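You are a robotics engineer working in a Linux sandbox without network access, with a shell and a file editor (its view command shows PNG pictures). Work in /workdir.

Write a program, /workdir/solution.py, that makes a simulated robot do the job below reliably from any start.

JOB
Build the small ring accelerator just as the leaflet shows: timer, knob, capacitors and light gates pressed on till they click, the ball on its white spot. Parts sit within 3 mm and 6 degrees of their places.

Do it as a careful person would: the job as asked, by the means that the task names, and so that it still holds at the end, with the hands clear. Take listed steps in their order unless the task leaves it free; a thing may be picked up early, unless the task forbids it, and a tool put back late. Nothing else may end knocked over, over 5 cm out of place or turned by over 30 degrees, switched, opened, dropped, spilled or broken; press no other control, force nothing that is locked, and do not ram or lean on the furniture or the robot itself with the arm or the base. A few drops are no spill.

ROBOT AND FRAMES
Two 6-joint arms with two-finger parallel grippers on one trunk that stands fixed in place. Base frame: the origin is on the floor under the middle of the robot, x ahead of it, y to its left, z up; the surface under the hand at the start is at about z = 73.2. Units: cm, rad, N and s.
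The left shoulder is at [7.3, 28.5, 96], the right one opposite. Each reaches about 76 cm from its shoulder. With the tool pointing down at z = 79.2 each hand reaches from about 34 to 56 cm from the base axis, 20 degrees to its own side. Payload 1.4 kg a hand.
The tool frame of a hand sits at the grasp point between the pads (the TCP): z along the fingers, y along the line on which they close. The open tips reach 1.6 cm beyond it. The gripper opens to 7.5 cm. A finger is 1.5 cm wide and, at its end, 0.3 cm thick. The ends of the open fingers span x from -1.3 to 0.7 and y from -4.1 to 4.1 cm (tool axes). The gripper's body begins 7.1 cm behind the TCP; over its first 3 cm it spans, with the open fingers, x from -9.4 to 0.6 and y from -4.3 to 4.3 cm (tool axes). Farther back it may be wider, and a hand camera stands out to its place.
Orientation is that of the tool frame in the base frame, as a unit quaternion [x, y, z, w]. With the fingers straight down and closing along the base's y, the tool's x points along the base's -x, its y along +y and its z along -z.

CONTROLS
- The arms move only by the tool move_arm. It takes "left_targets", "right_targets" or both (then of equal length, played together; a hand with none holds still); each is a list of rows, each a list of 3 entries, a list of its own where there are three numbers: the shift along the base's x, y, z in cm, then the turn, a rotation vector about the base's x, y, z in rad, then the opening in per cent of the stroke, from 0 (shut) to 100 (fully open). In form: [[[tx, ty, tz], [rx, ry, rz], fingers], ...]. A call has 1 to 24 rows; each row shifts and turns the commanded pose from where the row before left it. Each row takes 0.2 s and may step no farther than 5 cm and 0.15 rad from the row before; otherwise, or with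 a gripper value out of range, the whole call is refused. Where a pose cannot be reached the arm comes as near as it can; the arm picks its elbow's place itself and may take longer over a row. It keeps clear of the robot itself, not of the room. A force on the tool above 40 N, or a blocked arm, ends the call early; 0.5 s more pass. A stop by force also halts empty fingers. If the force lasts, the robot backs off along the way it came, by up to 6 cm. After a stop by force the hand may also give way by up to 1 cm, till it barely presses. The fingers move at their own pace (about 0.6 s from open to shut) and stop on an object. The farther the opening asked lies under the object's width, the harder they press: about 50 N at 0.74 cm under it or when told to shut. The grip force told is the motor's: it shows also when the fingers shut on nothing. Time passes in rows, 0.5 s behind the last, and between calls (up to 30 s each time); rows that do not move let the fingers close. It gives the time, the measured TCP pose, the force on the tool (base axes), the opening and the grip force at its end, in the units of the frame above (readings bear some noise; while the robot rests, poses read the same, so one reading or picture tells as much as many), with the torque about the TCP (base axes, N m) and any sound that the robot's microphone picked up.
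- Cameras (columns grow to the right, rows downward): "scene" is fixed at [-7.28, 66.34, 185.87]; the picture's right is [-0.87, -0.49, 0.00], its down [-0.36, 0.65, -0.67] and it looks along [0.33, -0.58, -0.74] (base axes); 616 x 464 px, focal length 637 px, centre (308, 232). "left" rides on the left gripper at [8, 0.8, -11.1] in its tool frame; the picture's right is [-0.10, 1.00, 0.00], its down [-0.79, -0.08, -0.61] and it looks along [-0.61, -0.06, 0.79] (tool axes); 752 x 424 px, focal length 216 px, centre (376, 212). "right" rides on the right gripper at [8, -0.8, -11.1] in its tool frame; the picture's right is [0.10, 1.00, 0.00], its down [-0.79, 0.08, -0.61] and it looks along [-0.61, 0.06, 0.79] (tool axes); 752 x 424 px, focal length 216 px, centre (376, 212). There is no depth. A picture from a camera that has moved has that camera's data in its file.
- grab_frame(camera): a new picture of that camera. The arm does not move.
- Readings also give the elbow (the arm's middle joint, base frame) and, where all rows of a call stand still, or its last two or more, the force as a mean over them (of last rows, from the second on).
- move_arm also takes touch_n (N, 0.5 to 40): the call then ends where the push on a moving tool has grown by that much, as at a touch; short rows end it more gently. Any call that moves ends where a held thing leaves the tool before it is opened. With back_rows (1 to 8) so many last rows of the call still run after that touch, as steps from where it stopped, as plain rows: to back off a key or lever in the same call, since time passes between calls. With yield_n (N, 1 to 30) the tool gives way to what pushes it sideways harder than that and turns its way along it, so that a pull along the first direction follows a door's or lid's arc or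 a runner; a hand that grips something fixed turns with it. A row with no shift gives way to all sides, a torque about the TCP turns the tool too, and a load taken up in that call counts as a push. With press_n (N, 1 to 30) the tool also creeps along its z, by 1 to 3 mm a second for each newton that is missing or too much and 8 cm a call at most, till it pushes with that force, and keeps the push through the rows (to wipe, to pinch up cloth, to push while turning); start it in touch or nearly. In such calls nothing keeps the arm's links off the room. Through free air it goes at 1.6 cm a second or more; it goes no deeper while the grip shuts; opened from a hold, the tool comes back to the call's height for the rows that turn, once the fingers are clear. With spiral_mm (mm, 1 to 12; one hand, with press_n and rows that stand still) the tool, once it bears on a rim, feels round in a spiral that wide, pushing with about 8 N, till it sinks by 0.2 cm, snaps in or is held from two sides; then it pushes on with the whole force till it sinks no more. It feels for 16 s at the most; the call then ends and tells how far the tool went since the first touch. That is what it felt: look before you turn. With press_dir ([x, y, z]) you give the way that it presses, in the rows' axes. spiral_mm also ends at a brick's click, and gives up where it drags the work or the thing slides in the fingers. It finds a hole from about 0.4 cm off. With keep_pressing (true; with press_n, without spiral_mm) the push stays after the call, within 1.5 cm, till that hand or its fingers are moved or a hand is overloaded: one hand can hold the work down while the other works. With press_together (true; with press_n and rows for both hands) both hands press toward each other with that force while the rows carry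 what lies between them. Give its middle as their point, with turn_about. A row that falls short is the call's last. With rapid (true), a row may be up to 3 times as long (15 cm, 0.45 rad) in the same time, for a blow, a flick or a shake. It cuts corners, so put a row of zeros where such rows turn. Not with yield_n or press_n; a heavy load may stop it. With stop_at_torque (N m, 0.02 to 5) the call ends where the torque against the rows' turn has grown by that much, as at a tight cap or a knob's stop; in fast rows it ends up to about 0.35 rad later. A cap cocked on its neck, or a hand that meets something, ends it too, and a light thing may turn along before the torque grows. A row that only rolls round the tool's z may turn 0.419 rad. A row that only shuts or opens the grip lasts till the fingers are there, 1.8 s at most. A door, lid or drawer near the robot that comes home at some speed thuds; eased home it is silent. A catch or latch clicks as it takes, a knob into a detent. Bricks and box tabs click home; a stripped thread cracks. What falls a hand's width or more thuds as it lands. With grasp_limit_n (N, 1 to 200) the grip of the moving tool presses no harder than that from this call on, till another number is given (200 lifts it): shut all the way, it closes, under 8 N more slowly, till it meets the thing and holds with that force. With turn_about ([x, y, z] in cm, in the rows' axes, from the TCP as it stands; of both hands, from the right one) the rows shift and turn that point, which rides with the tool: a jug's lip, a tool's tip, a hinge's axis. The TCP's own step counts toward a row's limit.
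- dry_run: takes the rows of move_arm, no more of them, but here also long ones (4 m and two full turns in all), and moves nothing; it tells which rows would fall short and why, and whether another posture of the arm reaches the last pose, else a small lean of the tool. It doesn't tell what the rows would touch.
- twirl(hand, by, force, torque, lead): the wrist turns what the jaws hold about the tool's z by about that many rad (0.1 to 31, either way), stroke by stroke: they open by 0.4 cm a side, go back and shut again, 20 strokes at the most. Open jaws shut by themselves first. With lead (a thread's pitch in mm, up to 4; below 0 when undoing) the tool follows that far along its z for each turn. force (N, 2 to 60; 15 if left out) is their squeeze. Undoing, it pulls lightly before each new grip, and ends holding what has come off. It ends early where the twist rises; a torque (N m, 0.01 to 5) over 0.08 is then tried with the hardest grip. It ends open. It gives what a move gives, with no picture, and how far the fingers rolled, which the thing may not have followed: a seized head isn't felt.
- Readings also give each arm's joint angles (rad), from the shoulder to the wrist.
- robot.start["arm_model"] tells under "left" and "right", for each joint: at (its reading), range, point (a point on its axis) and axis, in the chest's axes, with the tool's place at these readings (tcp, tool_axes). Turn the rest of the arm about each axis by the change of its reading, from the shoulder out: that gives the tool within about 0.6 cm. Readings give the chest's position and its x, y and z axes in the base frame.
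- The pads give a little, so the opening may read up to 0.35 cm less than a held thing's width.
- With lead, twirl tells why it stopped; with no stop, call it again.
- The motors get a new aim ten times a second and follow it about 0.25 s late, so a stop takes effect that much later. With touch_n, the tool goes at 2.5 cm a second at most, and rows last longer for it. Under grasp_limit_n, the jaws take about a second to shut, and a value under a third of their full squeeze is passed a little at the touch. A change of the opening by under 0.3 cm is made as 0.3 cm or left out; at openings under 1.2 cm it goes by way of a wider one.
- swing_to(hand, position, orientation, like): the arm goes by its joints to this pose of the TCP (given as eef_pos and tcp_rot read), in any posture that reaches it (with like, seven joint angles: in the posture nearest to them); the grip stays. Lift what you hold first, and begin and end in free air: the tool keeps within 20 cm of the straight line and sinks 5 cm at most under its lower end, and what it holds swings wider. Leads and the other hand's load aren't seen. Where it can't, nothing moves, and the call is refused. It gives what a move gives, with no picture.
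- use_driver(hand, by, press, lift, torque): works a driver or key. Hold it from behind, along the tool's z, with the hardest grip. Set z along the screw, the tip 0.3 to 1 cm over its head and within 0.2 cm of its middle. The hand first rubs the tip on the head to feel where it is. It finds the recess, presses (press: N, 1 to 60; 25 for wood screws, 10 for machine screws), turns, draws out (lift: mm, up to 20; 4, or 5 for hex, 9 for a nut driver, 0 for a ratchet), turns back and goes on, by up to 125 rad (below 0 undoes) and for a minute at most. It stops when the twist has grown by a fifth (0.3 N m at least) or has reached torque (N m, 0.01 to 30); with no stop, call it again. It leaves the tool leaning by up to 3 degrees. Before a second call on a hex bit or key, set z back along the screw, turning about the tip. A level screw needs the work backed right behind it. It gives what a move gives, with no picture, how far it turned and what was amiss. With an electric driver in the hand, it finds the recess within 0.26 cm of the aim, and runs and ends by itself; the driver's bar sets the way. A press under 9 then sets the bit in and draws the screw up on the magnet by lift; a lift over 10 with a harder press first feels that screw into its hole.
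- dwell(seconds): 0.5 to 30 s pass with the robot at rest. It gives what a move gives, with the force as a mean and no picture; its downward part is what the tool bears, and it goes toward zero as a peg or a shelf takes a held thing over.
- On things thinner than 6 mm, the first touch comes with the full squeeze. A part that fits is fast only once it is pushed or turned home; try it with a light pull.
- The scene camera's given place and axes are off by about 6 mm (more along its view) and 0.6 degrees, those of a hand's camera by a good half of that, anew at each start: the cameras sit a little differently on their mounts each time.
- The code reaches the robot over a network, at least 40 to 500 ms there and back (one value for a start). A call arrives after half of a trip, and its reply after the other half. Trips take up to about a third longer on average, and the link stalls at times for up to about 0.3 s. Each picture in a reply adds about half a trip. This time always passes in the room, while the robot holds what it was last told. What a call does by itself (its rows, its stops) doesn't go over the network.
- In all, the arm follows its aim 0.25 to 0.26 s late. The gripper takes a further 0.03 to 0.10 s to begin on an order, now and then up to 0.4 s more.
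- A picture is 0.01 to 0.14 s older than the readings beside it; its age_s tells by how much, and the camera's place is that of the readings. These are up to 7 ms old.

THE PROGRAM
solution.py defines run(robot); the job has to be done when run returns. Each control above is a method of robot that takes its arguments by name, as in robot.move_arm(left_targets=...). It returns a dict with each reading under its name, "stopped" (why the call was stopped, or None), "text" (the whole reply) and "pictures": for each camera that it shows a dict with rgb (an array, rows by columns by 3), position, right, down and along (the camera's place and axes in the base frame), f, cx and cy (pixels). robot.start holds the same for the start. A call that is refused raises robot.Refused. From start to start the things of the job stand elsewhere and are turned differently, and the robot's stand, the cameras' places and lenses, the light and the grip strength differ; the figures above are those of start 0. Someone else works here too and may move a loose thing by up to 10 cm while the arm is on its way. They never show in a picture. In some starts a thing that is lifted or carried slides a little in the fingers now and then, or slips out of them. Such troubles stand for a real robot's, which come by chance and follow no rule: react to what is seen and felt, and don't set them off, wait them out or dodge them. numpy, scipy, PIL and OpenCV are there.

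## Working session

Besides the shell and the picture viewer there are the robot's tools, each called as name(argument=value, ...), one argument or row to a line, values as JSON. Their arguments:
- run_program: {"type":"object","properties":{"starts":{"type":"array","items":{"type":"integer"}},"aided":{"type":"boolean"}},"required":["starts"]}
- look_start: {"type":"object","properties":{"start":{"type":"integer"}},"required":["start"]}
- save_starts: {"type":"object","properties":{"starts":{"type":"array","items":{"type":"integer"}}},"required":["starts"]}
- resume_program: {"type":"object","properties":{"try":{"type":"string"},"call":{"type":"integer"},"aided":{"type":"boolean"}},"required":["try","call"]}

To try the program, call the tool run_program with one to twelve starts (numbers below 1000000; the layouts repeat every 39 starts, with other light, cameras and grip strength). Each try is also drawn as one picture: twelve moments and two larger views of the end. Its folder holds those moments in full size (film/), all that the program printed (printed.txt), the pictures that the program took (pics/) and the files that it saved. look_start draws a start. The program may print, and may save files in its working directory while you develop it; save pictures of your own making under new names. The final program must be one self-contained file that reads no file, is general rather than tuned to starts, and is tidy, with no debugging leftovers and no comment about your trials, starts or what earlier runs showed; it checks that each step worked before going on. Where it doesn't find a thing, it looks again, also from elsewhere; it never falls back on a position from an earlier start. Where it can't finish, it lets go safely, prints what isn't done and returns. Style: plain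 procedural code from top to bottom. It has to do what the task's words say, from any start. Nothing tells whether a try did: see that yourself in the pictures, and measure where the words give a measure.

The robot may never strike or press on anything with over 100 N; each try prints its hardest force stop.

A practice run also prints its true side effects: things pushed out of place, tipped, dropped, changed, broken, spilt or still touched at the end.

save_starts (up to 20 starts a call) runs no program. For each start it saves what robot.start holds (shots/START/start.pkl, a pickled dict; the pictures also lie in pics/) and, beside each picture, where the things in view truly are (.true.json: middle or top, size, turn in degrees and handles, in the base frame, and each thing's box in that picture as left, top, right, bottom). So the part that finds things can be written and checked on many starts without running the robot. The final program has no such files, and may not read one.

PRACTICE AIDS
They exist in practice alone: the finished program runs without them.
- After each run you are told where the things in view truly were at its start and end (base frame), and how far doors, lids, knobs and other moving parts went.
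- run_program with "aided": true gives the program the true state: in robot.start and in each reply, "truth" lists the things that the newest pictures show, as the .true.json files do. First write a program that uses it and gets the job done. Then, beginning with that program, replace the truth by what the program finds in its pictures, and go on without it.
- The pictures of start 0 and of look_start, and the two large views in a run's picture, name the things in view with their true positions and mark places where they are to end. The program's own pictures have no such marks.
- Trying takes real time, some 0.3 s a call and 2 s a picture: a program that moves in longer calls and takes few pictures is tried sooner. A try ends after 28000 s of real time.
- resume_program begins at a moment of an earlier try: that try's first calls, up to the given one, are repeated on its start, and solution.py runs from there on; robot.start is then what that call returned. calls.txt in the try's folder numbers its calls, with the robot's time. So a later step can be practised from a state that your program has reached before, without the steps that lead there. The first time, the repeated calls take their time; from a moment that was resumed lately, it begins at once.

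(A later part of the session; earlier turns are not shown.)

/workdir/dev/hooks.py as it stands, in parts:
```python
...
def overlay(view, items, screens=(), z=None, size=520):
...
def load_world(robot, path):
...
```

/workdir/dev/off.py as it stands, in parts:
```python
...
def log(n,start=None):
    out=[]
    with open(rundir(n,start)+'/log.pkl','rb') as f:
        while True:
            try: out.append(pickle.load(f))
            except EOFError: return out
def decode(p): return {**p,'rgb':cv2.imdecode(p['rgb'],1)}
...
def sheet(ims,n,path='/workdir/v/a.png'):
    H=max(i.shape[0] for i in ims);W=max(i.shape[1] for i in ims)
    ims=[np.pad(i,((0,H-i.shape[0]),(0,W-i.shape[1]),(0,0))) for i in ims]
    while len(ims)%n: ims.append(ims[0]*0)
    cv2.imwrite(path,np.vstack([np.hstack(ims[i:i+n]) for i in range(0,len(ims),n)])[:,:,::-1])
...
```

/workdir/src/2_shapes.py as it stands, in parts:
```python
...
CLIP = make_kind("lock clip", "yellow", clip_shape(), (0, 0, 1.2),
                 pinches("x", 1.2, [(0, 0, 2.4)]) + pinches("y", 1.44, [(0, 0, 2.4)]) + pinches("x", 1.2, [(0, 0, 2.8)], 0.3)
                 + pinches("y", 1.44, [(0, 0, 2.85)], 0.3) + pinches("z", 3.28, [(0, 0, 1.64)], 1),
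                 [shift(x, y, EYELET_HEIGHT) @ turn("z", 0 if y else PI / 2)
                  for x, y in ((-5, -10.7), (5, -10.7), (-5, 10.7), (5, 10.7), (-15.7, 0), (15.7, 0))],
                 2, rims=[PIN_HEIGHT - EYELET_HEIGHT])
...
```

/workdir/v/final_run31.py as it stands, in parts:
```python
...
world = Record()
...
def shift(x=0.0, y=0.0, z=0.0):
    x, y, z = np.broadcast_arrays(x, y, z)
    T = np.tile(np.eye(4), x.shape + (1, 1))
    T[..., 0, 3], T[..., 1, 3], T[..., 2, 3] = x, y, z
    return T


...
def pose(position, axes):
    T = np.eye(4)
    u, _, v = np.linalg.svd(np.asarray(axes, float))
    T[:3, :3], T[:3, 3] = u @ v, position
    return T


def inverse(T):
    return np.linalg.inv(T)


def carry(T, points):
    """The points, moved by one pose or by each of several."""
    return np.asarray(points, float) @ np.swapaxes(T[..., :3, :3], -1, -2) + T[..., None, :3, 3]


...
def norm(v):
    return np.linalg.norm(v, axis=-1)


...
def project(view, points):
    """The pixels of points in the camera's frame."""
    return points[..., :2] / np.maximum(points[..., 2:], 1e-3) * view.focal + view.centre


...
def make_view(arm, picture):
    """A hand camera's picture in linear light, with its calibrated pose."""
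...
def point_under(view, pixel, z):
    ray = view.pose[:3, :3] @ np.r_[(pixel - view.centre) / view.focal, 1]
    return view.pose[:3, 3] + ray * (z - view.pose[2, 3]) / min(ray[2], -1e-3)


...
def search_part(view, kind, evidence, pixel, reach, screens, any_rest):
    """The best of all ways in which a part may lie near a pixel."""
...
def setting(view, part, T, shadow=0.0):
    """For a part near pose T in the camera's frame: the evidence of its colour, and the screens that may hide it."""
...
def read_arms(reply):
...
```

run_program(
  starts=[30,3,7,12],
  aided=true,
)

```text
start 30: the program ran to its end; ended at 1069 s after 664 calls; force stops 0; side effects: none; picture: runs/032_start30/film.png
truly, at the start (base frame, cm): ring board middle [44.9, 0.5, 74.7], turned -92.0 degrees; track curve middle [32.1, 28.9, 74.5], turned 18.0 degrees; track curve middle [41.3, 30.5, 74.5], turned -2.0 degrees; track curve middle [51.0, 32.4, 74.5], turned 10.0 degrees; track curve middle [63.5, 30.2, 74.5], turned 29.0 degrees; orange coil stage middle [49.1, -31.7, 75.6], turned 1.0 degrees; blue coil stage middle [37.0, -37.1, 75.6], turned 169.0 degrees; lock clip middle [37.2, 42.6, 74.9], turned -107.0 degrees; lock clip middle [31.6, 44.0, 74.9], turned -46.0 degrees; lock clip middle [49.3, 48.5, 74.9], turned -157.0 degrees; lock clip middle [55.0, 48.5, 74.9], turned -135.0 degrees; lock clip middle [31.5, 50.4, 74.9], turned 40.0 degrees; lock clip middle [61.1, 47.0, 74.9], turned 163.0 degrees; light gate middle [44.9, -25.2, 73.9], turned -9.0 degrees; light gate middle [64.0, -9.9, 73.9], turned 28.0 degrees; film capacitor middle [48.7, -49.7, 74.3], turned -90.0 degrees
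truly, at the end (base frame, cm): ring board middle [44.9, 0.6, 74.7], turned -92.0 degrees; track curve middle [32.1, 28.9, 74.5], turned 18.0 degrees; track curve middle [41.3, 30.5, 74.5], turned -2.0 degrees; track curve middle [51.0, 32.4, 74.5], turned 10.0 degrees; track curve middle [63.5, 30.2, 74.5], turned 29.0 degrees; orange coil stage middle [36.3, 0.9, 76.7], turned -92.0 degrees; blue coil stage middle [53.7, 0.2, 76.7], turned 88.0 degrees; lock clip middle [37.2, 42.6, 74.9], turned -107.0 degrees; lock clip middle [34.5, -24.2, 74.9], turned 0.0 degrees; lock clip middle [49.3, 48.5, 74.9], turned -157.0 degrees; lock clip middle [55.0, 48.5, 74.9], turned -135.0 degrees; lock clip middle [61.1, 47.0, 74.9], turned 163.0 degrees; light gate middle [37.1, 4.3, 78.3], turned 88.0 degrees; light gate middle [52.9, -3.1, 78.3], turned -92.0 degrees; film capacitor middle [48.7, -49.7, 74.3], turned -90.0 degrees; film capacitor middle [39.3, -44.9, 74.3], turned -55.0 degrees

start 3: the program ran to its end; ended at 744 s after 543 calls; force stops 0; side effects: none; picture: runs/032_start3/film.png
truly, at the start (base frame, cm): ring board middle [39.0, -23.2, 74.7], turned -94.0 degrees; track curve middle [28.8, 8.0, 74.5], turned -1.0 degrees; track curve middle [36.3, 5.5, 74.5], turned -2.0 degrees; track curve middle [44.9, 7.1, 74.5], turned -12.0 degrees; track curve middle [56.5, 7.7, 74.5], turned 177.0 degrees; orange coil stage middle [27.4, -68.0, 75.6], turned 69.0 degrees; blue coil stage middle [32.3, -47.8, 75.6], turned 0.0 degrees; lock clip middle [47.9, 20.3, 74.9], turned 88.0 degrees; lock clip middle [30.0, 21.1, 74.9], turned -5.0 degrees; lock clip middle [25.4, 27.3, 74.7], turned 168.0 degrees; lock clip middle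 [22.6, -0.1, 74.9], turned 88.0 degrees; lock clip middle [46.1, 26.4, 74.8], turned -148.0 degrees; lock clip middle [64.2, 25.2, 74.7], turned 82.0 degrees; light gate middle [49.9, -60.9, 73.9], turned -69.0 degrees; light gate middle [45.3, -70.6, 73.9], turned 142.0 degrees; film capacitor middle [37.4, -66.9, 74.3], turned 173.0 degrees
truly, at the end (base frame, cm): ring board middle [39.0, -23.2, 74.7], turned -94.0 degrees; track curve middle [28.8, 8.0, 74.5], turned -1.0 degrees; track curve middle [36.3, 5.5, 74.5], turned -2.0 degrees; track curve middle [44.9, 7.1, 74.5], turned -12.0 degrees; track curve middle [56.5, 7.7, 74.5], turned 177.0 degrees; orange coil stage middle [30.4, -22.6, 76.7], turned -94.0 degrees; blue coil stage middle [47.7, -23.8, 76.7], turned 86.0 degrees; lock clip middle [47.9, 20.3, 74.9], turned 88.0 degrees; lock clip middle [27.2, 0.6, 74.0], turned 77.0 degrees; lock clip middle [25.4, 27.3, 74.7], turned 168.0 degrees; lock clip middle [22.6, -0.1, 74.9], turned 88.0 degrees; lock clip middle [46.1, 26.4, 74.8], turned -148.0 degrees; lock clip middle [64.2, 25.2, 74.7], turned 82.0 degrees; running ball middle [47.6, -53.1, 73.9], turned 107.0 degrees; light gate middle [31.3, -19.2, 78.3], turned -94.0 degrees; light gate middle [46.8, -27.2, 78.3], turned -92.0 degrees

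start 7: the program ran to its end; ended at 879 s after 588 calls; force stops 0; side effects: none; picture: runs/032_start7/film.png
truly, at the start (base frame, cm): ring board middle [40.9, -23.8, 74.7], turned -94.0 degrees; track curve middle [26.8, 6.2, 74.5], turned -8.0 degrees; track curve middle [35.1, 8.7, 74.5], turned 4.0 degrees; track curve middle [43.6, 5.0, 74.5], turned -2.0 degrees; track curve middle [57.9, 2.9, 74.5], turned -75.0 degrees; orange coil stage middle [41.4, -53.4, 75.6], turned -16.0 degrees; blue coil stage middle [28.2, -50.0, 75.6], turned -83.0 degrees; lock clip middle [61.6, 19.4, 74.8], turned -98.0 degrees; lock clip middle [27.6, 22.5, 74.9], turned 67.0 degrees; lock clip middle [46.0, 28.9, 74.7], turned 114.0 degrees; lock clip middle [47.2, 16.5, 74.9], turned -93.0 degrees; lock clip middle [51.0, 16.5, 74.9], turned -75.0 degrees; lock clip middle [50.9, 22.9, 74.9], turned 113.0 degrees; running ball middle [37.9, -61.4, 73.9], turned 128.0 degrees; light gate middle [53.7, -58.9, 73.9], turned -49.0 degrees; light gate middle [61.9, -59.4, 73.8], turned -30.0 degrees
truly, at the end (base frame, cm): ring board middle [40.9, -23.8, 74.7], turned -94.0 degrees; track curve middle [26.8, 6.2, 74.5], turned -8.0 degrees; track curve middle [35.1, 8.7, 74.5], turned 4.0 degrees; track curve middle [43.6, 5.0, 74.5], turned -2.0 degrees; track curve middle [57.9, 2.9, 74.5], turned -75.0 degrees; blue coil stage middle [49.6, -24.5, 76.7], turned 86.0 degrees; lock clip middle [61.6, 19.4, 74.8], turned -98.0 degrees; lock clip middle [32.8, -1.0, 74.5], turned 1.0 degrees; lock clip middle [46.0, 28.9, 74.7], turned 114.0 degrees; lock clip middle [47.2, 16.5, 74.9], turned -93.0 degrees; lock clip middle [51.0, 16.5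, 74.9], turned -75.0 degrees; lock clip middle [50.9, 22.9, 74.9], turned 113.0 degrees; running ball middle [37.9, -61.4, 73.9], turned 128.0 degrees; light gate middle [48.7, -27.8, 78.3], turned -94.0 degrees; film capacitor middle [58.8, -44.0, 74.3], turned -174.0 degrees; film capacitor middle [26.6, -66.4, 74.3], turned -45.0 degrees

start 12: the program ran to its end; ended at 1010 s after 620 calls; force stops 0; side effects: none; picture: runs/032_start12/film.png
truly, at the start (base frame, cm): ring board middle [36.5, -31.1, 74.7], turned 4.0 degrees; track curve middle [23.6, 4.9, 74.5], turned -1.0 degrees; track curve middle [31.8, -1.3, 74.5], turned 4.0 degrees; track curve middle [39.6, -4.5, 74.5], turned 2.0 degrees; track curve middle [47.7, 10.4, 74.5], turned -97.0 degrees; orange coil stage middle [37.3, -58.3, 75.6], turned 160.0 degrees; blue coil stage middle [24.3, -79.3, 75.6], turned -113.0 degrees; lock clip middle [18.1, 10.8, 74.9], turned 94.0 degrees; lock clip middle [58.4, -11.1, 74.7], turned -155.0 degrees; lock clip middle [23.6, 16.2, 74.8], turned 178.0 degrees; lock clip middle [32.9, -13.2, 74.9], turned -9.0 degrees; lock clip middle [34.4, 17.1, 74.8], turned -123.0 degrees; lock clip middle [35.8, 12.5, 74.9], turned -176.0 degrees; running ball middle [38.4, -82.7, 73.9], turned -92.0 degrees; light gate middle [19.4, -59.1, 73.9], turned -73.0 degrees; light gate middle [39.7, -71.3, 73.9], turned 77.0 degrees
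truly, at the end (base frame, cm): ring board middle [36.5, -31.1, 74.7], turned 4.0 degrees; track curve middle [23.6, 4.9, 74.5], turned -1.0 degrees; track curve middle [31.8, -1.3, 74.5], turned 4.0 degrees; track curve middle [39.6, -4.5, 74.5], turned 2.0 degrees; track curve middle [47.7, 10.4, 74.5], turned -97.0 degrees; orange coil stage middle [37.1, -39.8, 76.7], turned 5.0 degrees; blue coil stage middle [35.8, -22.5, 76.7], turned -176.0 degrees; lock clip middle [18.1, 10.8, 74.9], turned 94.0 degrees; lock clip middle [58.4, -11.1, 74.7], turned -155.0 degrees; lock clip middle [24.3, -10.5, 74.9], turned 59.0 degrees; lock clip middle [32.9, -13.2, 74.9], turned -9.0 degrees; lock clip middle [34.4, 17.1, 74.8], turned -123.0 degrees; lock clip middle [35.8, 12.5, 74.9], turned -176.0 degrees; light gate middle [33.6, -39.4, 78.3], turned 4.0 degrees; light gate middle [39.2, -22.9, 78.3], turned -175.0 degrees; film capacitor middle [47.1, -61.6, 74.3], turned -46.0 degrees
```

```bash
cd /workdir; for s in 30 3 7 12; do echo "== $s"; grep -a "MOVE\|TROUBLE\|SLID [a-z]\|MISSING\|Error\|left the" runs/032_start$s/notes.txt | grep -av "MOVE timer\|MOVE orange\|MOVE blue" | sed -E 's/\[([0-9]*)s c[0-9]* /[/; s/ +/ /g; s/\[ /[/g; s/light //; s/lock //' | cut -c1-150; done
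```

```text
== 30
[p27] MOVE overturn knob right [-0. 0. 1.] [-0.45 0.78 0.42] 8.09 False
[p30] MOVE overturn knob right [-0.5 0.87 -0. ] [-0.19 0.32 -0.93] 2.22 True
[p33] SLID overturned knob [32.66 -27.16 74.9 ]
[p34] SLID refound [-0. 0. -1. 74.89] []
[p34] MOVE knob right [33.25 -27.09 74.04] 1.94 1.0 to [36.73 -23.1 74.67] False 16.54 [0.35 -0.35 -0.87]
[p36] TEXT ['stopped in row 5 (right hand): the held thing left the tool; the commanded pose is now the measured one']
[p36] TROUBLE the arm has not arrived: stopped in row 5 (right hand): the held thing left the tool; the commanded pose is now the measured one
[p37] MOVE knob right [33.66 -27.24 74.06] 1.94 1.0 to [44.38 -1.24 76.78] True 1.09 [-0. 0. -1.]
[p38] TROUBLE the grasp does not suit the part as it lies
[p38] MOVE knob right [33.56 -27.22 74.04] 1.94 1.0 to [36.73 -22.9 74.67] False 16.54 [-0.37 -0.33 -0.87]
[p41] MOVE knob right [38. -22.73 74.14] 1.94 1.0 to [37.1 -23.1 73.61] False 7.98 [-0.17 0. -0.98]
[p43] TEXT ['stopped in row 16 (right hand): the held thing left the tool; the commanded pose is now the measured one']
[p43] TROUBLE the arm has not arrived: stopped in row 16 (right hand): the held thing left the tool; the commanded pose is now the measured one
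[p45] MOVE knob right [24.85 -22.45 73.86] 1.94 1.0 to [44.38 -1.24 76.78] True 1.09 [0. -0. -1.]
[p65] MOVE overturn gate right [-1. 0.01 -0. ] [-1. 0. 0.] 5.72 False
[p68] MOVE overturn gate right [-1. 0. 0.] [-0.37 -0. -0.93] 2.02 True
[p71] SLID overturned gate [33.8 -24.17 75.98]
[p72] SLID refound [-0.01 -0.01 -1. 75.97] [([35.2, -24.2, 74.6], 180), ([64.0, -9.9, 73.9], 90)]
[p72] MOVE gate right [63.14 -9.78 73.88] 3.4 1.0 to [52.32 -3.08 76.77] True 8.74 [0.62 0.38 -0.68]
[p76] MOVE gate right [34.7 -24.13 74.22] 3.4 1.0 to [32.96 -23.44 74.96] False 12.55 [-0.18 0.01 -0.98]
[p79] MOVE gate right [34.91 -24.31 73.85] 3.4 1.0 to [29.1 13.5 73.2] False 6.16 [-0.5 0.29 -0.82]
[p82] MOVE gate left [29.56 14.54 74.95] 3.4 1.0 to [36.57 4.49 76.77] True 1.12 [-0. 0. -1.]
[p86] MOVE overturn clip left [-0. -0.01 1. ] [1. -0. -0.07] 8.24 False
[p89] MOVE overturn clip right [0.87 0. -0.49] [0.87 -0. -0.49] 1.63 True
[p90] TROUBLE the grasp does not suit the part as it lies
[p90] MOVE overturn clip right [0.86 0. -0.5 ] [1. -0. -0.07] 14.15 False
[p93] MOVE overturn clip right [0.87 0. -0.49] [0.87 0. -0.49] 0.86 True
[p94] TROUBLE the grasp does not suit the part as it lies
[p94] MOVE overturn clip right [0. 1. -0.03] [-0. 0.42 0.91] 17.29 False
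[p97] MOVE overturn clip right [0. 0. 1.] [1. -0. -0.07] 9.61 False
[p100] MOVE overturn clip right [0.87 0. -0.49] [0.87 0. -0.49] 0.86 True
[p101] TROUBLE the grasp does not suit the part as it lies
[p101] MOVE overturn clip right [-0. -1. -0.03] [0. -0.42 0.91] 21.4 False
[p104] MOVE overturn clip right [0. 0. 1.] [1. -0. -0.07] 11.61 False
[p107] MOVE clip right [38.26 -23.37 74.73] 1.44 1.0 to [37.7 -35.1 74.05] False 13.08 [0.01 0.75 -0.66]
[p112] SLID clip ready [([37.2, 42.6, 74.9], 0), ([37.4, -36.3, 74.9], 0), ([49.3, 48.5, 74.9], 0), ([55.0, 48.5, 74.9], 0), ([31.5, 50.4, 74.9], 0), 
[p113] MISSING []
== 3
[p29] MOVE overturn knob right [0. 0. 1.] [-0.23 0.88 0.42] 8.12 False
[p32] MOVE overturn knob right [-0.26 0.97 -0. ] [-0.1 0.36 -0.93] 2.25 True
[p35] SLID overturned knob [33.83 -58.36 74.9 ]
[p36] SLID refound [0. -0. 1. 73.21] []
[p36] MOVE knob right [34.72 -58.61 74.06] 1.94 1.0 to [38.9 -25.21 76.78] True 1.14 [0. -0. -1.]
[p37] TROUBLE the grasp does not suit the part as it lies
[p37] MOVE knob right [34.67 -58.41 74.05] 1.94 1.0 to [30.13 -57.1 74.67] False 16.69 [-0.45 -0.2 -0.87]
[p40] MOVE knob right [31.02 -57.3 74.14] 1.94 1.0 to [30.5 -56.9 73.61] False 8.13 [-0.34 0. -0.94]
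[p43] MOVE knob right [30.6 -57.43 74.05] 1.94 1.0 to [38.9 -25.2 76.78] True 1.14 [0. -0. -1.]
[p57] MOVE overturn gate right [-1. -0. 0.] [-1. 0. 0.] 6.01 False
[p60] MOVE overturn gate right [-1. 0. 0.] [-0.37 0. -0.93] 2.24 True
[p63] SLID overturned gate [26.75 -1.2 75.98]
[p64] SLID refound [-0.01 0. -1. 75.97] [([27.0, -2.0, 74.6], 180), ([45.3, -70.6, 73.9], 90)]
[p64] MOVE gate right [27.02 -1.73 74.22] 3.4 1.0 to [28.36 -61.96 74.96] False 13.94 [-0.23 0.43 -0.87]
[p67] MOVE gate right [29.89 -61.18 73.85] 3.4 1.0 to [29.5 -61.3 73.2] False 6.19 [-0.5 -0.29 -0.82]
[p70] MOVE gate right [30.06 -61.52 74.95] 3.4 1.0 to [31.3 -19.2 76.77] True 0.84 [-0. 0. -1.]
[p74] MOVE gate right [45.52 -70.94 73.83] 3.4 1.0 to [27.98 -61.57 73.85] False 9.4 [0.34 -0.26 -0.9 ]
[p77] MOVE gate right [29.48 -60.69 73.85] 3.4 1.0 to [29.5 -60.7 73.2] False 6.24 [-0.5 -0.29 -0.82]
[p80] MOVE gate right [30.29 -61.22 74.95] 3.4 1.0 to [46.76 -27.34 76.77] True 0.9 [-0.17 -0. -0.98]
[p84] MOVE overturn clip left [-0. 0. 1.] [-1. 0. -0.07] 9.51 False
[p87] MOVE overturn clip left [-0.87 0. -0.49] [-0.37 -0. -0.93] 1.26 True
[p90] SLID overturned clip [26.55 19.68 76.48]
[p91] SLID refound [0. -0. 1. 73.17] [([47.9, 20.3, 74.9], 0), ([25.2, 19.8, 74.5], 120), ([25.4, 27.3, 74.7], 0), ([22.6, -0.1, 74.9], 0), ([46.1, 26
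[p93] SLID clip ready [([47.9, 20.3, 74.9], 0), ([24.7, 20.2, 75.1], 93), ([25.4, 27.3, 74.7], 0), ([22.6, -0.1, 74.9], 0), ([46.1, 26.4, 74.8], 5), (
[p94] MISSING []
== 7
[p27] MOVE overturn knob right [-0. 0. 1.] [-0.78 0.45 0.42] 8.17 False
[p30] MOVE overturn knob right [-0.87 0.5 -0. ] [-0.32 0.19 -0.93] 2.23 True
[p33] SLID overturned knob [25.4 -9.13 74.9 ]
[p34] SLID refound [-0. -0. 1. 73.2] []
[p34] MOVE knob right [26.2 -9.04 74.05] 1.94 1.0 to [41. -25.78 76.78] True 1.18 [-0.15 0.09 -0.98]
[p35] TROUBLE the grasp does not suit the part as it lies
[p35] MOVE knob right [26.12 -9.25 74.04] 1.94 1.0 to [31.53 -60.5 74.67] False 16.78 [-0.34 -0.04 -0.94]
[p38] MOVE knob right [32.24 -60.47 74.14] 1.94 1.0 to [25.9 -4.9 73.61] False 8.1 [-0.34 -0. -0.94]
[p41] MOVE knob right [26.01 -4.23 74.05] 1.94 1.0 to [41. -25.78 76.78] True 1.11 [-0. 0. -1.]
[p55] MOVE overturn gate right [-1. -0. -0.] [-1. 0. 0.] 6.34 False
[p58] TROUBLE the part has turned in the fingers
[p59] MOVE overturn gate right [0. 0. 1.] [-0.91 0. 0.42] 8.79 False
[p60] TROUBLE the grasp does not suit the part as it lies
[p60] MOVE overturn gate right [-1. 0.01 -0.01] [-0.37 0. -0.93] 2.58 True
[p63] SLID overturned gate [32.36 -0.74 75.98]
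[p64] SLID refound [0.01 -0.01 -1. 76.03] [([32.6, -1.4, 74.6], 180), ([61.9, -59.4, 73.8], 90)]
[p64] MOVE gate right [32.85 -1.41 74.28] 3.4 1.0 to [28.56 -57.56 74.96] False 12.65 [-0.33 0.56 -0.76]
[p67] MOVE gate right [30.06 -56.76 73.85] 3.4 1.0 to [32.5 -1.1 73.2] False 6.16 [-0.5 -0.28 -0.82]
[p70] MOVE gate right [33.3 -0.34 74.95] 3.4 1.0 to [48.83 -27.94 76.77] True 0.81 [-0. 0. -1.]
[p74] MOVE gate right [62.4 -59.33 73.63] 2.78 1.0 to [30.58 -58.22 74.9 ] False 10.94 [0.61 -0.4 -0.69]
[p77] MOVE gate right [29.66 -56.84 74.9 ] 1.3 1.0 to [29.7 -56.7 73.2] False 5.37 [0.39 -0.66 -0.64]
[p80] MOVE gate right [29.76 -56.87 74.95] 3.4 1.0 to [33.4 -19.75 76.77] True 0.87 [-0.09 0.15 -0.98]
[p84] MOVE overturn clip right [0. -0.01 1. ] [-1. 0. -0.07] 7.92 False
[p87] MOVE overturn clip right [-0.87 0. -0.49] [-0.37 -0. -0.93] 1.24 True
[p88] TROUBLE the grasp does not suit the part as it lies
[p88] MOVE overturn clip right [-0.01 1. -0.04] [0. 0.42 0.91] 16.32 False
[p91] MOVE overturn clip right [0. 0. 1.] [1. -0. -0.07] 9.5 False
[p94] MOVE overturn clip left [0.87 0. -0.49] [0.37 0. -0.93] 1.24 True
[p97] SLID overturned clip [31.66 -1.23 76.48]
[p98] SLID refound [0.01 0. 1. 73.23] [([61.6, 19.4, 74.8], 7), ([30.5, -1.3, 74.5], 120), ([46.0, 28.9, 74.7], 0), ([47.2, 16.5, 74.9], 0), ([51.0, 1
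[p100] SLID clip ready [([61.6, 19.4, 74.8], 7), ([30.5, -1.3, 74.5], 120), ([46.0, 28.9, 74.7], 0), ([47.2, 16.5, 74.9], 0), ([51.0, 16.5, 74.9], 0),
[p101] MISSING []
== 12
[p35] MOVE overturn knob right [0. 0. 1.] [-0.88 0.23 0.42] 8.06 False
[p38] MOVE overturn knob right [-0.97 0.26 -0. ] [-0.36 0.1 -0.93] 2.2 True
[p41] SLID overturned knob [21.31 -5.15 74.9 ]
[p42] SLID refound [-0.26 -0.97 -0. 74.14] []
[p42] MOVE knob right [22.68 -4.6 74.14] 1.94 1.0 to [39.02 -30.47 76.78] True 6.92 [-0.43 0.64 -0.64]
[p43] TROUBLE the grasp does not suit the part as it lies
[p43] MOVE knob left [21.82 -4.34 74.12] 1.94 1.0 to [48.5 -0.1 73.61] False 7.29 [-0.26 0.23 -0.94]
[p44] TROUBLE the grasp does not suit the part as it lies
[p44] MOVE knob right [22.21 -4.96 74.03] 1.94 1.0 to [26.13 -64.3 74.67] False 16.45 [-0.17 0.47 -0.87]
[p47] MOVE knob right [27. -64.35 74.14] 1.94 1.0 to [26.5 -64.3 73.61] False 7.89 [-0.17 0. -0.98]
[p50] MOVE knob right [26.74 -64.91 74.05] 1.94 1.0 to [39.02 -30.46 76.78] True 1.04 [0. 0. -1.]
[p70] MOVE overturn gate right [-1. -0. -0.01] [-0.37 0. -0.93] 1.98 True
[p73] SLID overturned gate [24.05 -9.85 75.98]
[p74] SLID refound [0. -0. -1. 75.97] [([19.4, -59.1, 73.9], 90), ([24.6, -10.3, 74.6], 180)]
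[p74] MOVE gate right [25.02 -9.86 74.22] 3.4 1.0 to [26.79 -53.5 74.96] False 12.06 [-0.17 0. -0.99]
[p77] MOVE gate right [28.72 -53.75 73.85] 3.4 1.0 to [28.1 -53.5 73.2] False 6.09 [-0.57 -0.01 -0.82]
[p80] MOVE gate right [28.96 -53.88 74.95] 3.4 1.0 to [39.91 -22.35 76.77] True 0.74 [-0. 0. -1.]
[p84] MOVE gate right [20.05 -58.41 73.85] 3.4 1.0 to [23.78 -65.38 73.85] False 8.87 [0.01 0. -1. ]
[p87] MOVE gate right [25.24 -64.41 73.85] 3.4 1.0 to [48.7 0.9 73.2] False 6.17 [-0.5 -0.29 -0.82]
[p90] MOVE gate right [49.34 1.28 74.95] 3.4 1.0 to [34.26 -38.87 76.77] True 0.84 [0.15 -0.09 -0.98]
[p94] MOVE overturn clip right [0.02 -0.15 0.99] [0. 0. 1.] 9.43 False
[p97] MOVE overturn clip right [0. 0. 1.] [1. -0. -0.07] 7.36 False
[p100] MOVE overturn clip right [0.87 0. -0.49] [0.87 0. -0.49] 0.81 True
[p101] TROUBLE the grasp does not suit the part as it lies
[p101] MOVE overturn clip right [-0. 0.01 1. ] [-1. 0. -0.07] 8.36 False
[p102] TROUBLE the grasp does not suit the part as it lies
[p102] MOVE overturn clip right [0. 1. -0.04] [0. 0. 1.] 15.65 False
[p103] TROUBLE the part is not where it was
[p104] MOVE overturn clip right [0.01 -1. -0.04] [0. -0.42 0.91] 17.06 False
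[p105] TROUBLE the part is not where it was
[p106] MOVE overturn clip right [0.01 -1. -0.04] [0. -0.42 0.91] 17.03 False
[p107] TROUBLE the part is not where it was
[p108] MOVE overturn clip right [0.01 -1. -0.04] [0. -0.42 0.91] 17.03 False
[p109] TROUBLE the part is not where it was
[p110] MOVE overturn clip right [0.01 -1. -0.04] [0. -0.42 0.91] 17.07 False
[p115] SLID clip ready [([18.1, 10.8, 74.9], 0), ([58.4, -11.1, 74.7], 0), ([26.9, -54.3, 74.9], 0), ([32.9, -13.2, 74.9], 0), ([34.4, 17.1, 74.8], 3)
[p116] MISSING []
```

```bash
cd /workdir/dev; cat > g3.py <<'E'
from off import *
def at(L,pic):
    n=0
    for i,e in enumerate(L):
        if e['call']=='grab_frame':
            n+=1
            if n==pic:
                S.load_world(None,e['world']); read_arms([x for x in L[:i] if x['call']!='grab_frame'][-1]); arm=world.arms[e['args']['camera']=='right']
                return make_view(arm,decode(e['pictures'][arm.name])),e.get('truth')
if __name__=='__main__':
  ims=[]
  for s,pics in ((3,(88,91,92)),(7,(88,95,98,99)),(12,(101,102,103,105)),(30,(90,91,94,101,108))):
    L=log(32,s)
    for pic in pics:
        v,tr=at(L,pic)
        t=[t for t in tr if 'clip' in t['name'] and t.get('tilt',0)>60]
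        if not t: print(s,pic,'none'); continue
        t=t[0]; c=np.array(t['centre'])
        part=min([p for p in world.parts if p.kind is CLIP],key=lambda p:0 if p.pose is None else norm(p.pose[:3,3]-c))
        x0,y0,x1,y1=t['box'] if 'box' in t else (0,)*4
        px=np.array([x0+x1,y0+y1])/2; c=point_under(v,px,74.3)
        T=inverse(v.pose)@shift(*c[:2],73.2)
        ev,sc=setting(v,part,T); out=[]; row=[]
        for r in CLIP.rests:
            k=Record(**{**vars(CLIP),'rests':r[None],'usual_rests':1})
            f=search_part(v,k,ev,px,int(v.focal/T[2,3])+1,sc,False)
            out.append(f and f"{f.match:.2f}/{f.score:.2f}/{f.merit:.2f}")
            if f: row.append(cv2.resize(S.overlay(v,[(CLIP.shape,inverse(v.pose)@f.pose)],sc),(150,150)))
        print(s,pic,round(t['tilt']),out); ims+=(row+[row[0]*0]*4)[:4]
  sheet(ims,8)
E
python g3.py
```

```text
3 88 120 ['0.42/0.30/0.54', '0.45/0.00/0.45', '0.42/0.45/0.60', '0.44/0.00/0.44']
3 91 120 ['0.44/0.00/0.44', '0.45/0.00/0.45', '0.40/0.30/0.52', '0.44/0.00/0.44']
3 92 120 ['0.44/0.00/0.44', '0.44/0.00/0.44', '0.41/0.29/0.53', '0.44/0.00/0.44']
7 88 92 ['0.45/0.00/0.45', '0.45/0.00/0.45', '0.42/0.20/0.49', '0.44/0.00/0.44']
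7 95 120 ['0.45/0.00/0.45', '0.44/0.20/0.53', '0.42/0.18/0.50', '0.44/0.00/0.44']
7 98 120 ['0.44/0.00/0.44', '0.45/0.00/0.45', '0.41/0.14/0.47', '0.45/0.00/0.45']
7 99 120 ['0.43/0.00/0.43', '0.44/0.00/0.44', '0.42/0.33/0.55', '0.43/0.25/0.53']
12 101 92 ['0.43/0.18/0.50', '0.43/0.47/0.61', '0.40/0.30/0.53', '0.43/0.35/0.57']
12 102 92 ['0.39/0.20/0.47', '0.41/0.23/0.50', '0.40/0.30/0.51', '0.37/0.18/0.44']
12 103 92 ['0.43/0.27/0.54', '0.43/0.28/0.54', '0.42/0.29/0.54', '0.42/0.23/0.51']
12 105 92 ['0.45/0.00/0.45', '0.40/0.25/0.50', '0.40/0.38/0.56', '0.44/0.41/0.60']
30 90 120 ['0.42/0.31/0.54', '0.45/0.45/0.63', '0.45/0.64/0.71', '0.45/0.00/0.45']
30 91 120 ['0.45/0.00/0.45', '0.45/0.00/0.45', '0.45/0.00/0.45', '0.45/0.29/0.57']
30 94 92 ['0.44/0.25/0.54', '0.43/0.28/0.55', '0.42/0.24/0.52', '0.43/0.18/0.50']
30 101 92 ['0.43/0.24/0.53', '0.43/0.22/0.52', '0.40/0.23/0.49', '0.42/0.24/0.52']
30 108 120 ['0.43/0.22/0.52', '0.42/0.23/0.51', '0.41/0.22/0.50', '0.42/0.20/0.50']
```

View /workdir/v/a.png

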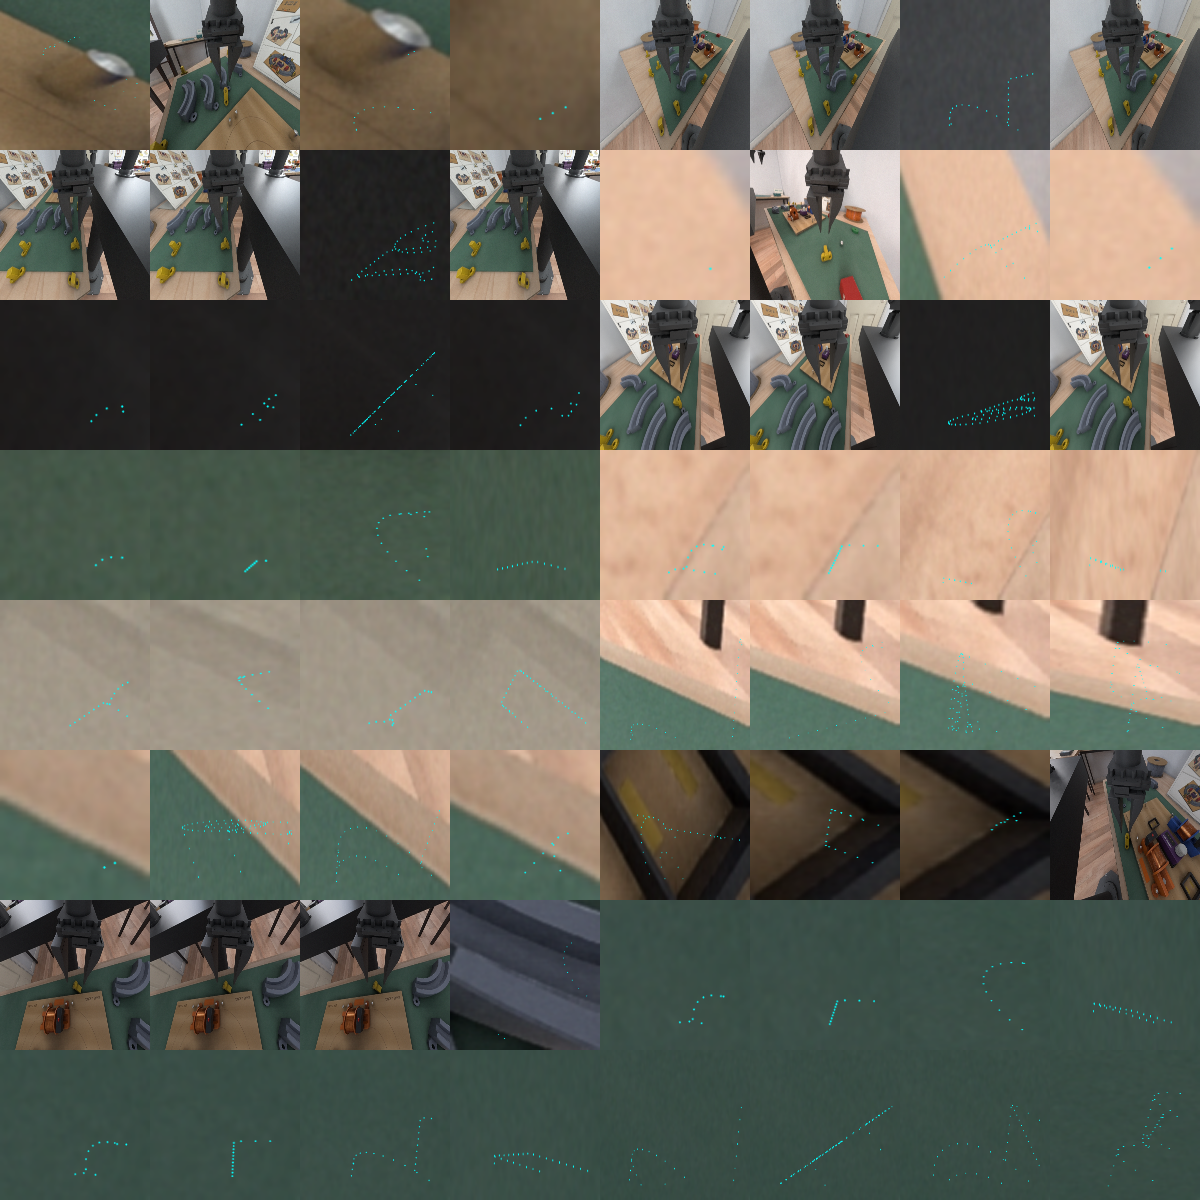

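```bash
cd /workdir/dev; python - <<'E'
s=open('g3.py').read()
s=s.replace("""        x0,y0,x1,y1=t['box'] if 'box' in t else (0,)*4
        px=np.array([x0+x1,y0+y1])/2; c=point_under(v,px,74.3)
""","""        px=project(v,carry(inverse(v.pose),[c]))[0]
""")
s=s.replace("(150,150)","(130,130)")
open('g3.py','w').write(s)
E
python g3.py
```

```text
3 88 120 ['0.84/0.63/1.09', '0.90/0.71/1.19', '0.58/0.36/0.73', '0.84/0.49/1.03']
3 91 120 ['0.84/0.45/1.02', '0.89/0.71/1.17', '0.69/0.40/0.85', '0.71/0.44/0.89']
3 92 120 ['0.82/0.42/0.99', '0.89/0.70/1.17', '0.83/0.42/0.99', '0.65/0.41/0.82']
7 88 92 ['0.76/0.42/0.93', '0.76/0.32/0.88', '0.93/0.73/1.22', '0.58/0.36/0.72']
7 95 120 ['0.83/0.47/1.02', '0.88/0.62/1.13', '0.57/0.27/0.68', '0.79/0.36/0.93']
7 98 120 ['0.84/0.39/0.99', '0.91/0.71/1.19', '0.75/0.41/0.91', '0.64/0.35/0.78']
7 99 120 ['0.89/0.62/1.14', '0.93/0.70/1.21', '0.60/0.36/0.74', '0.83/0.48/1.02']
12 101 92 ['0.71/0.37/0.86', '0.73/0.45/0.91', '0.84/0.72/1.12', '0.66/0.28/0.77']
12 102 92 ['0.80/0.43/0.97', '0.75/0.47/0.94', '0.82/0.88/1.17', '0.68/0.44/0.85']
12 103 92 [None, None, '0.40/0.80/0.72', None]
12 105 92 ['0.39/0.36/0.53', '0.39/0.41/0.56', '0.52/0.81/0.85', '0.40/0.46/0.58']
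30 90 120 ['0.87/0.71/1.16', '0.90/0.76/1.21', '0.61/0.39/0.76', '0.83/0.53/1.04']
30 91 120 ['0.81/0.47/1.00', '0.86/0.74/1.15', '0.71/0.47/0.89', '0.76/0.49/0.96']
30 94 92 ['0.71/0.50/0.91', '0.72/0.50/0.92', '0.86/0.79/1.18', '0.66/0.39/0.82']
30 101 92 ['0.69/0.42/0.85', '0.75/0.70/1.03', '0.84/0.78/1.15', '0.65/0.37/0.79']
30 108 120 ['0.86/0.59/1.09', '0.80/0.72/1.09', '0.52/0.35/0.66', '0.77/0.52/0.98']
```

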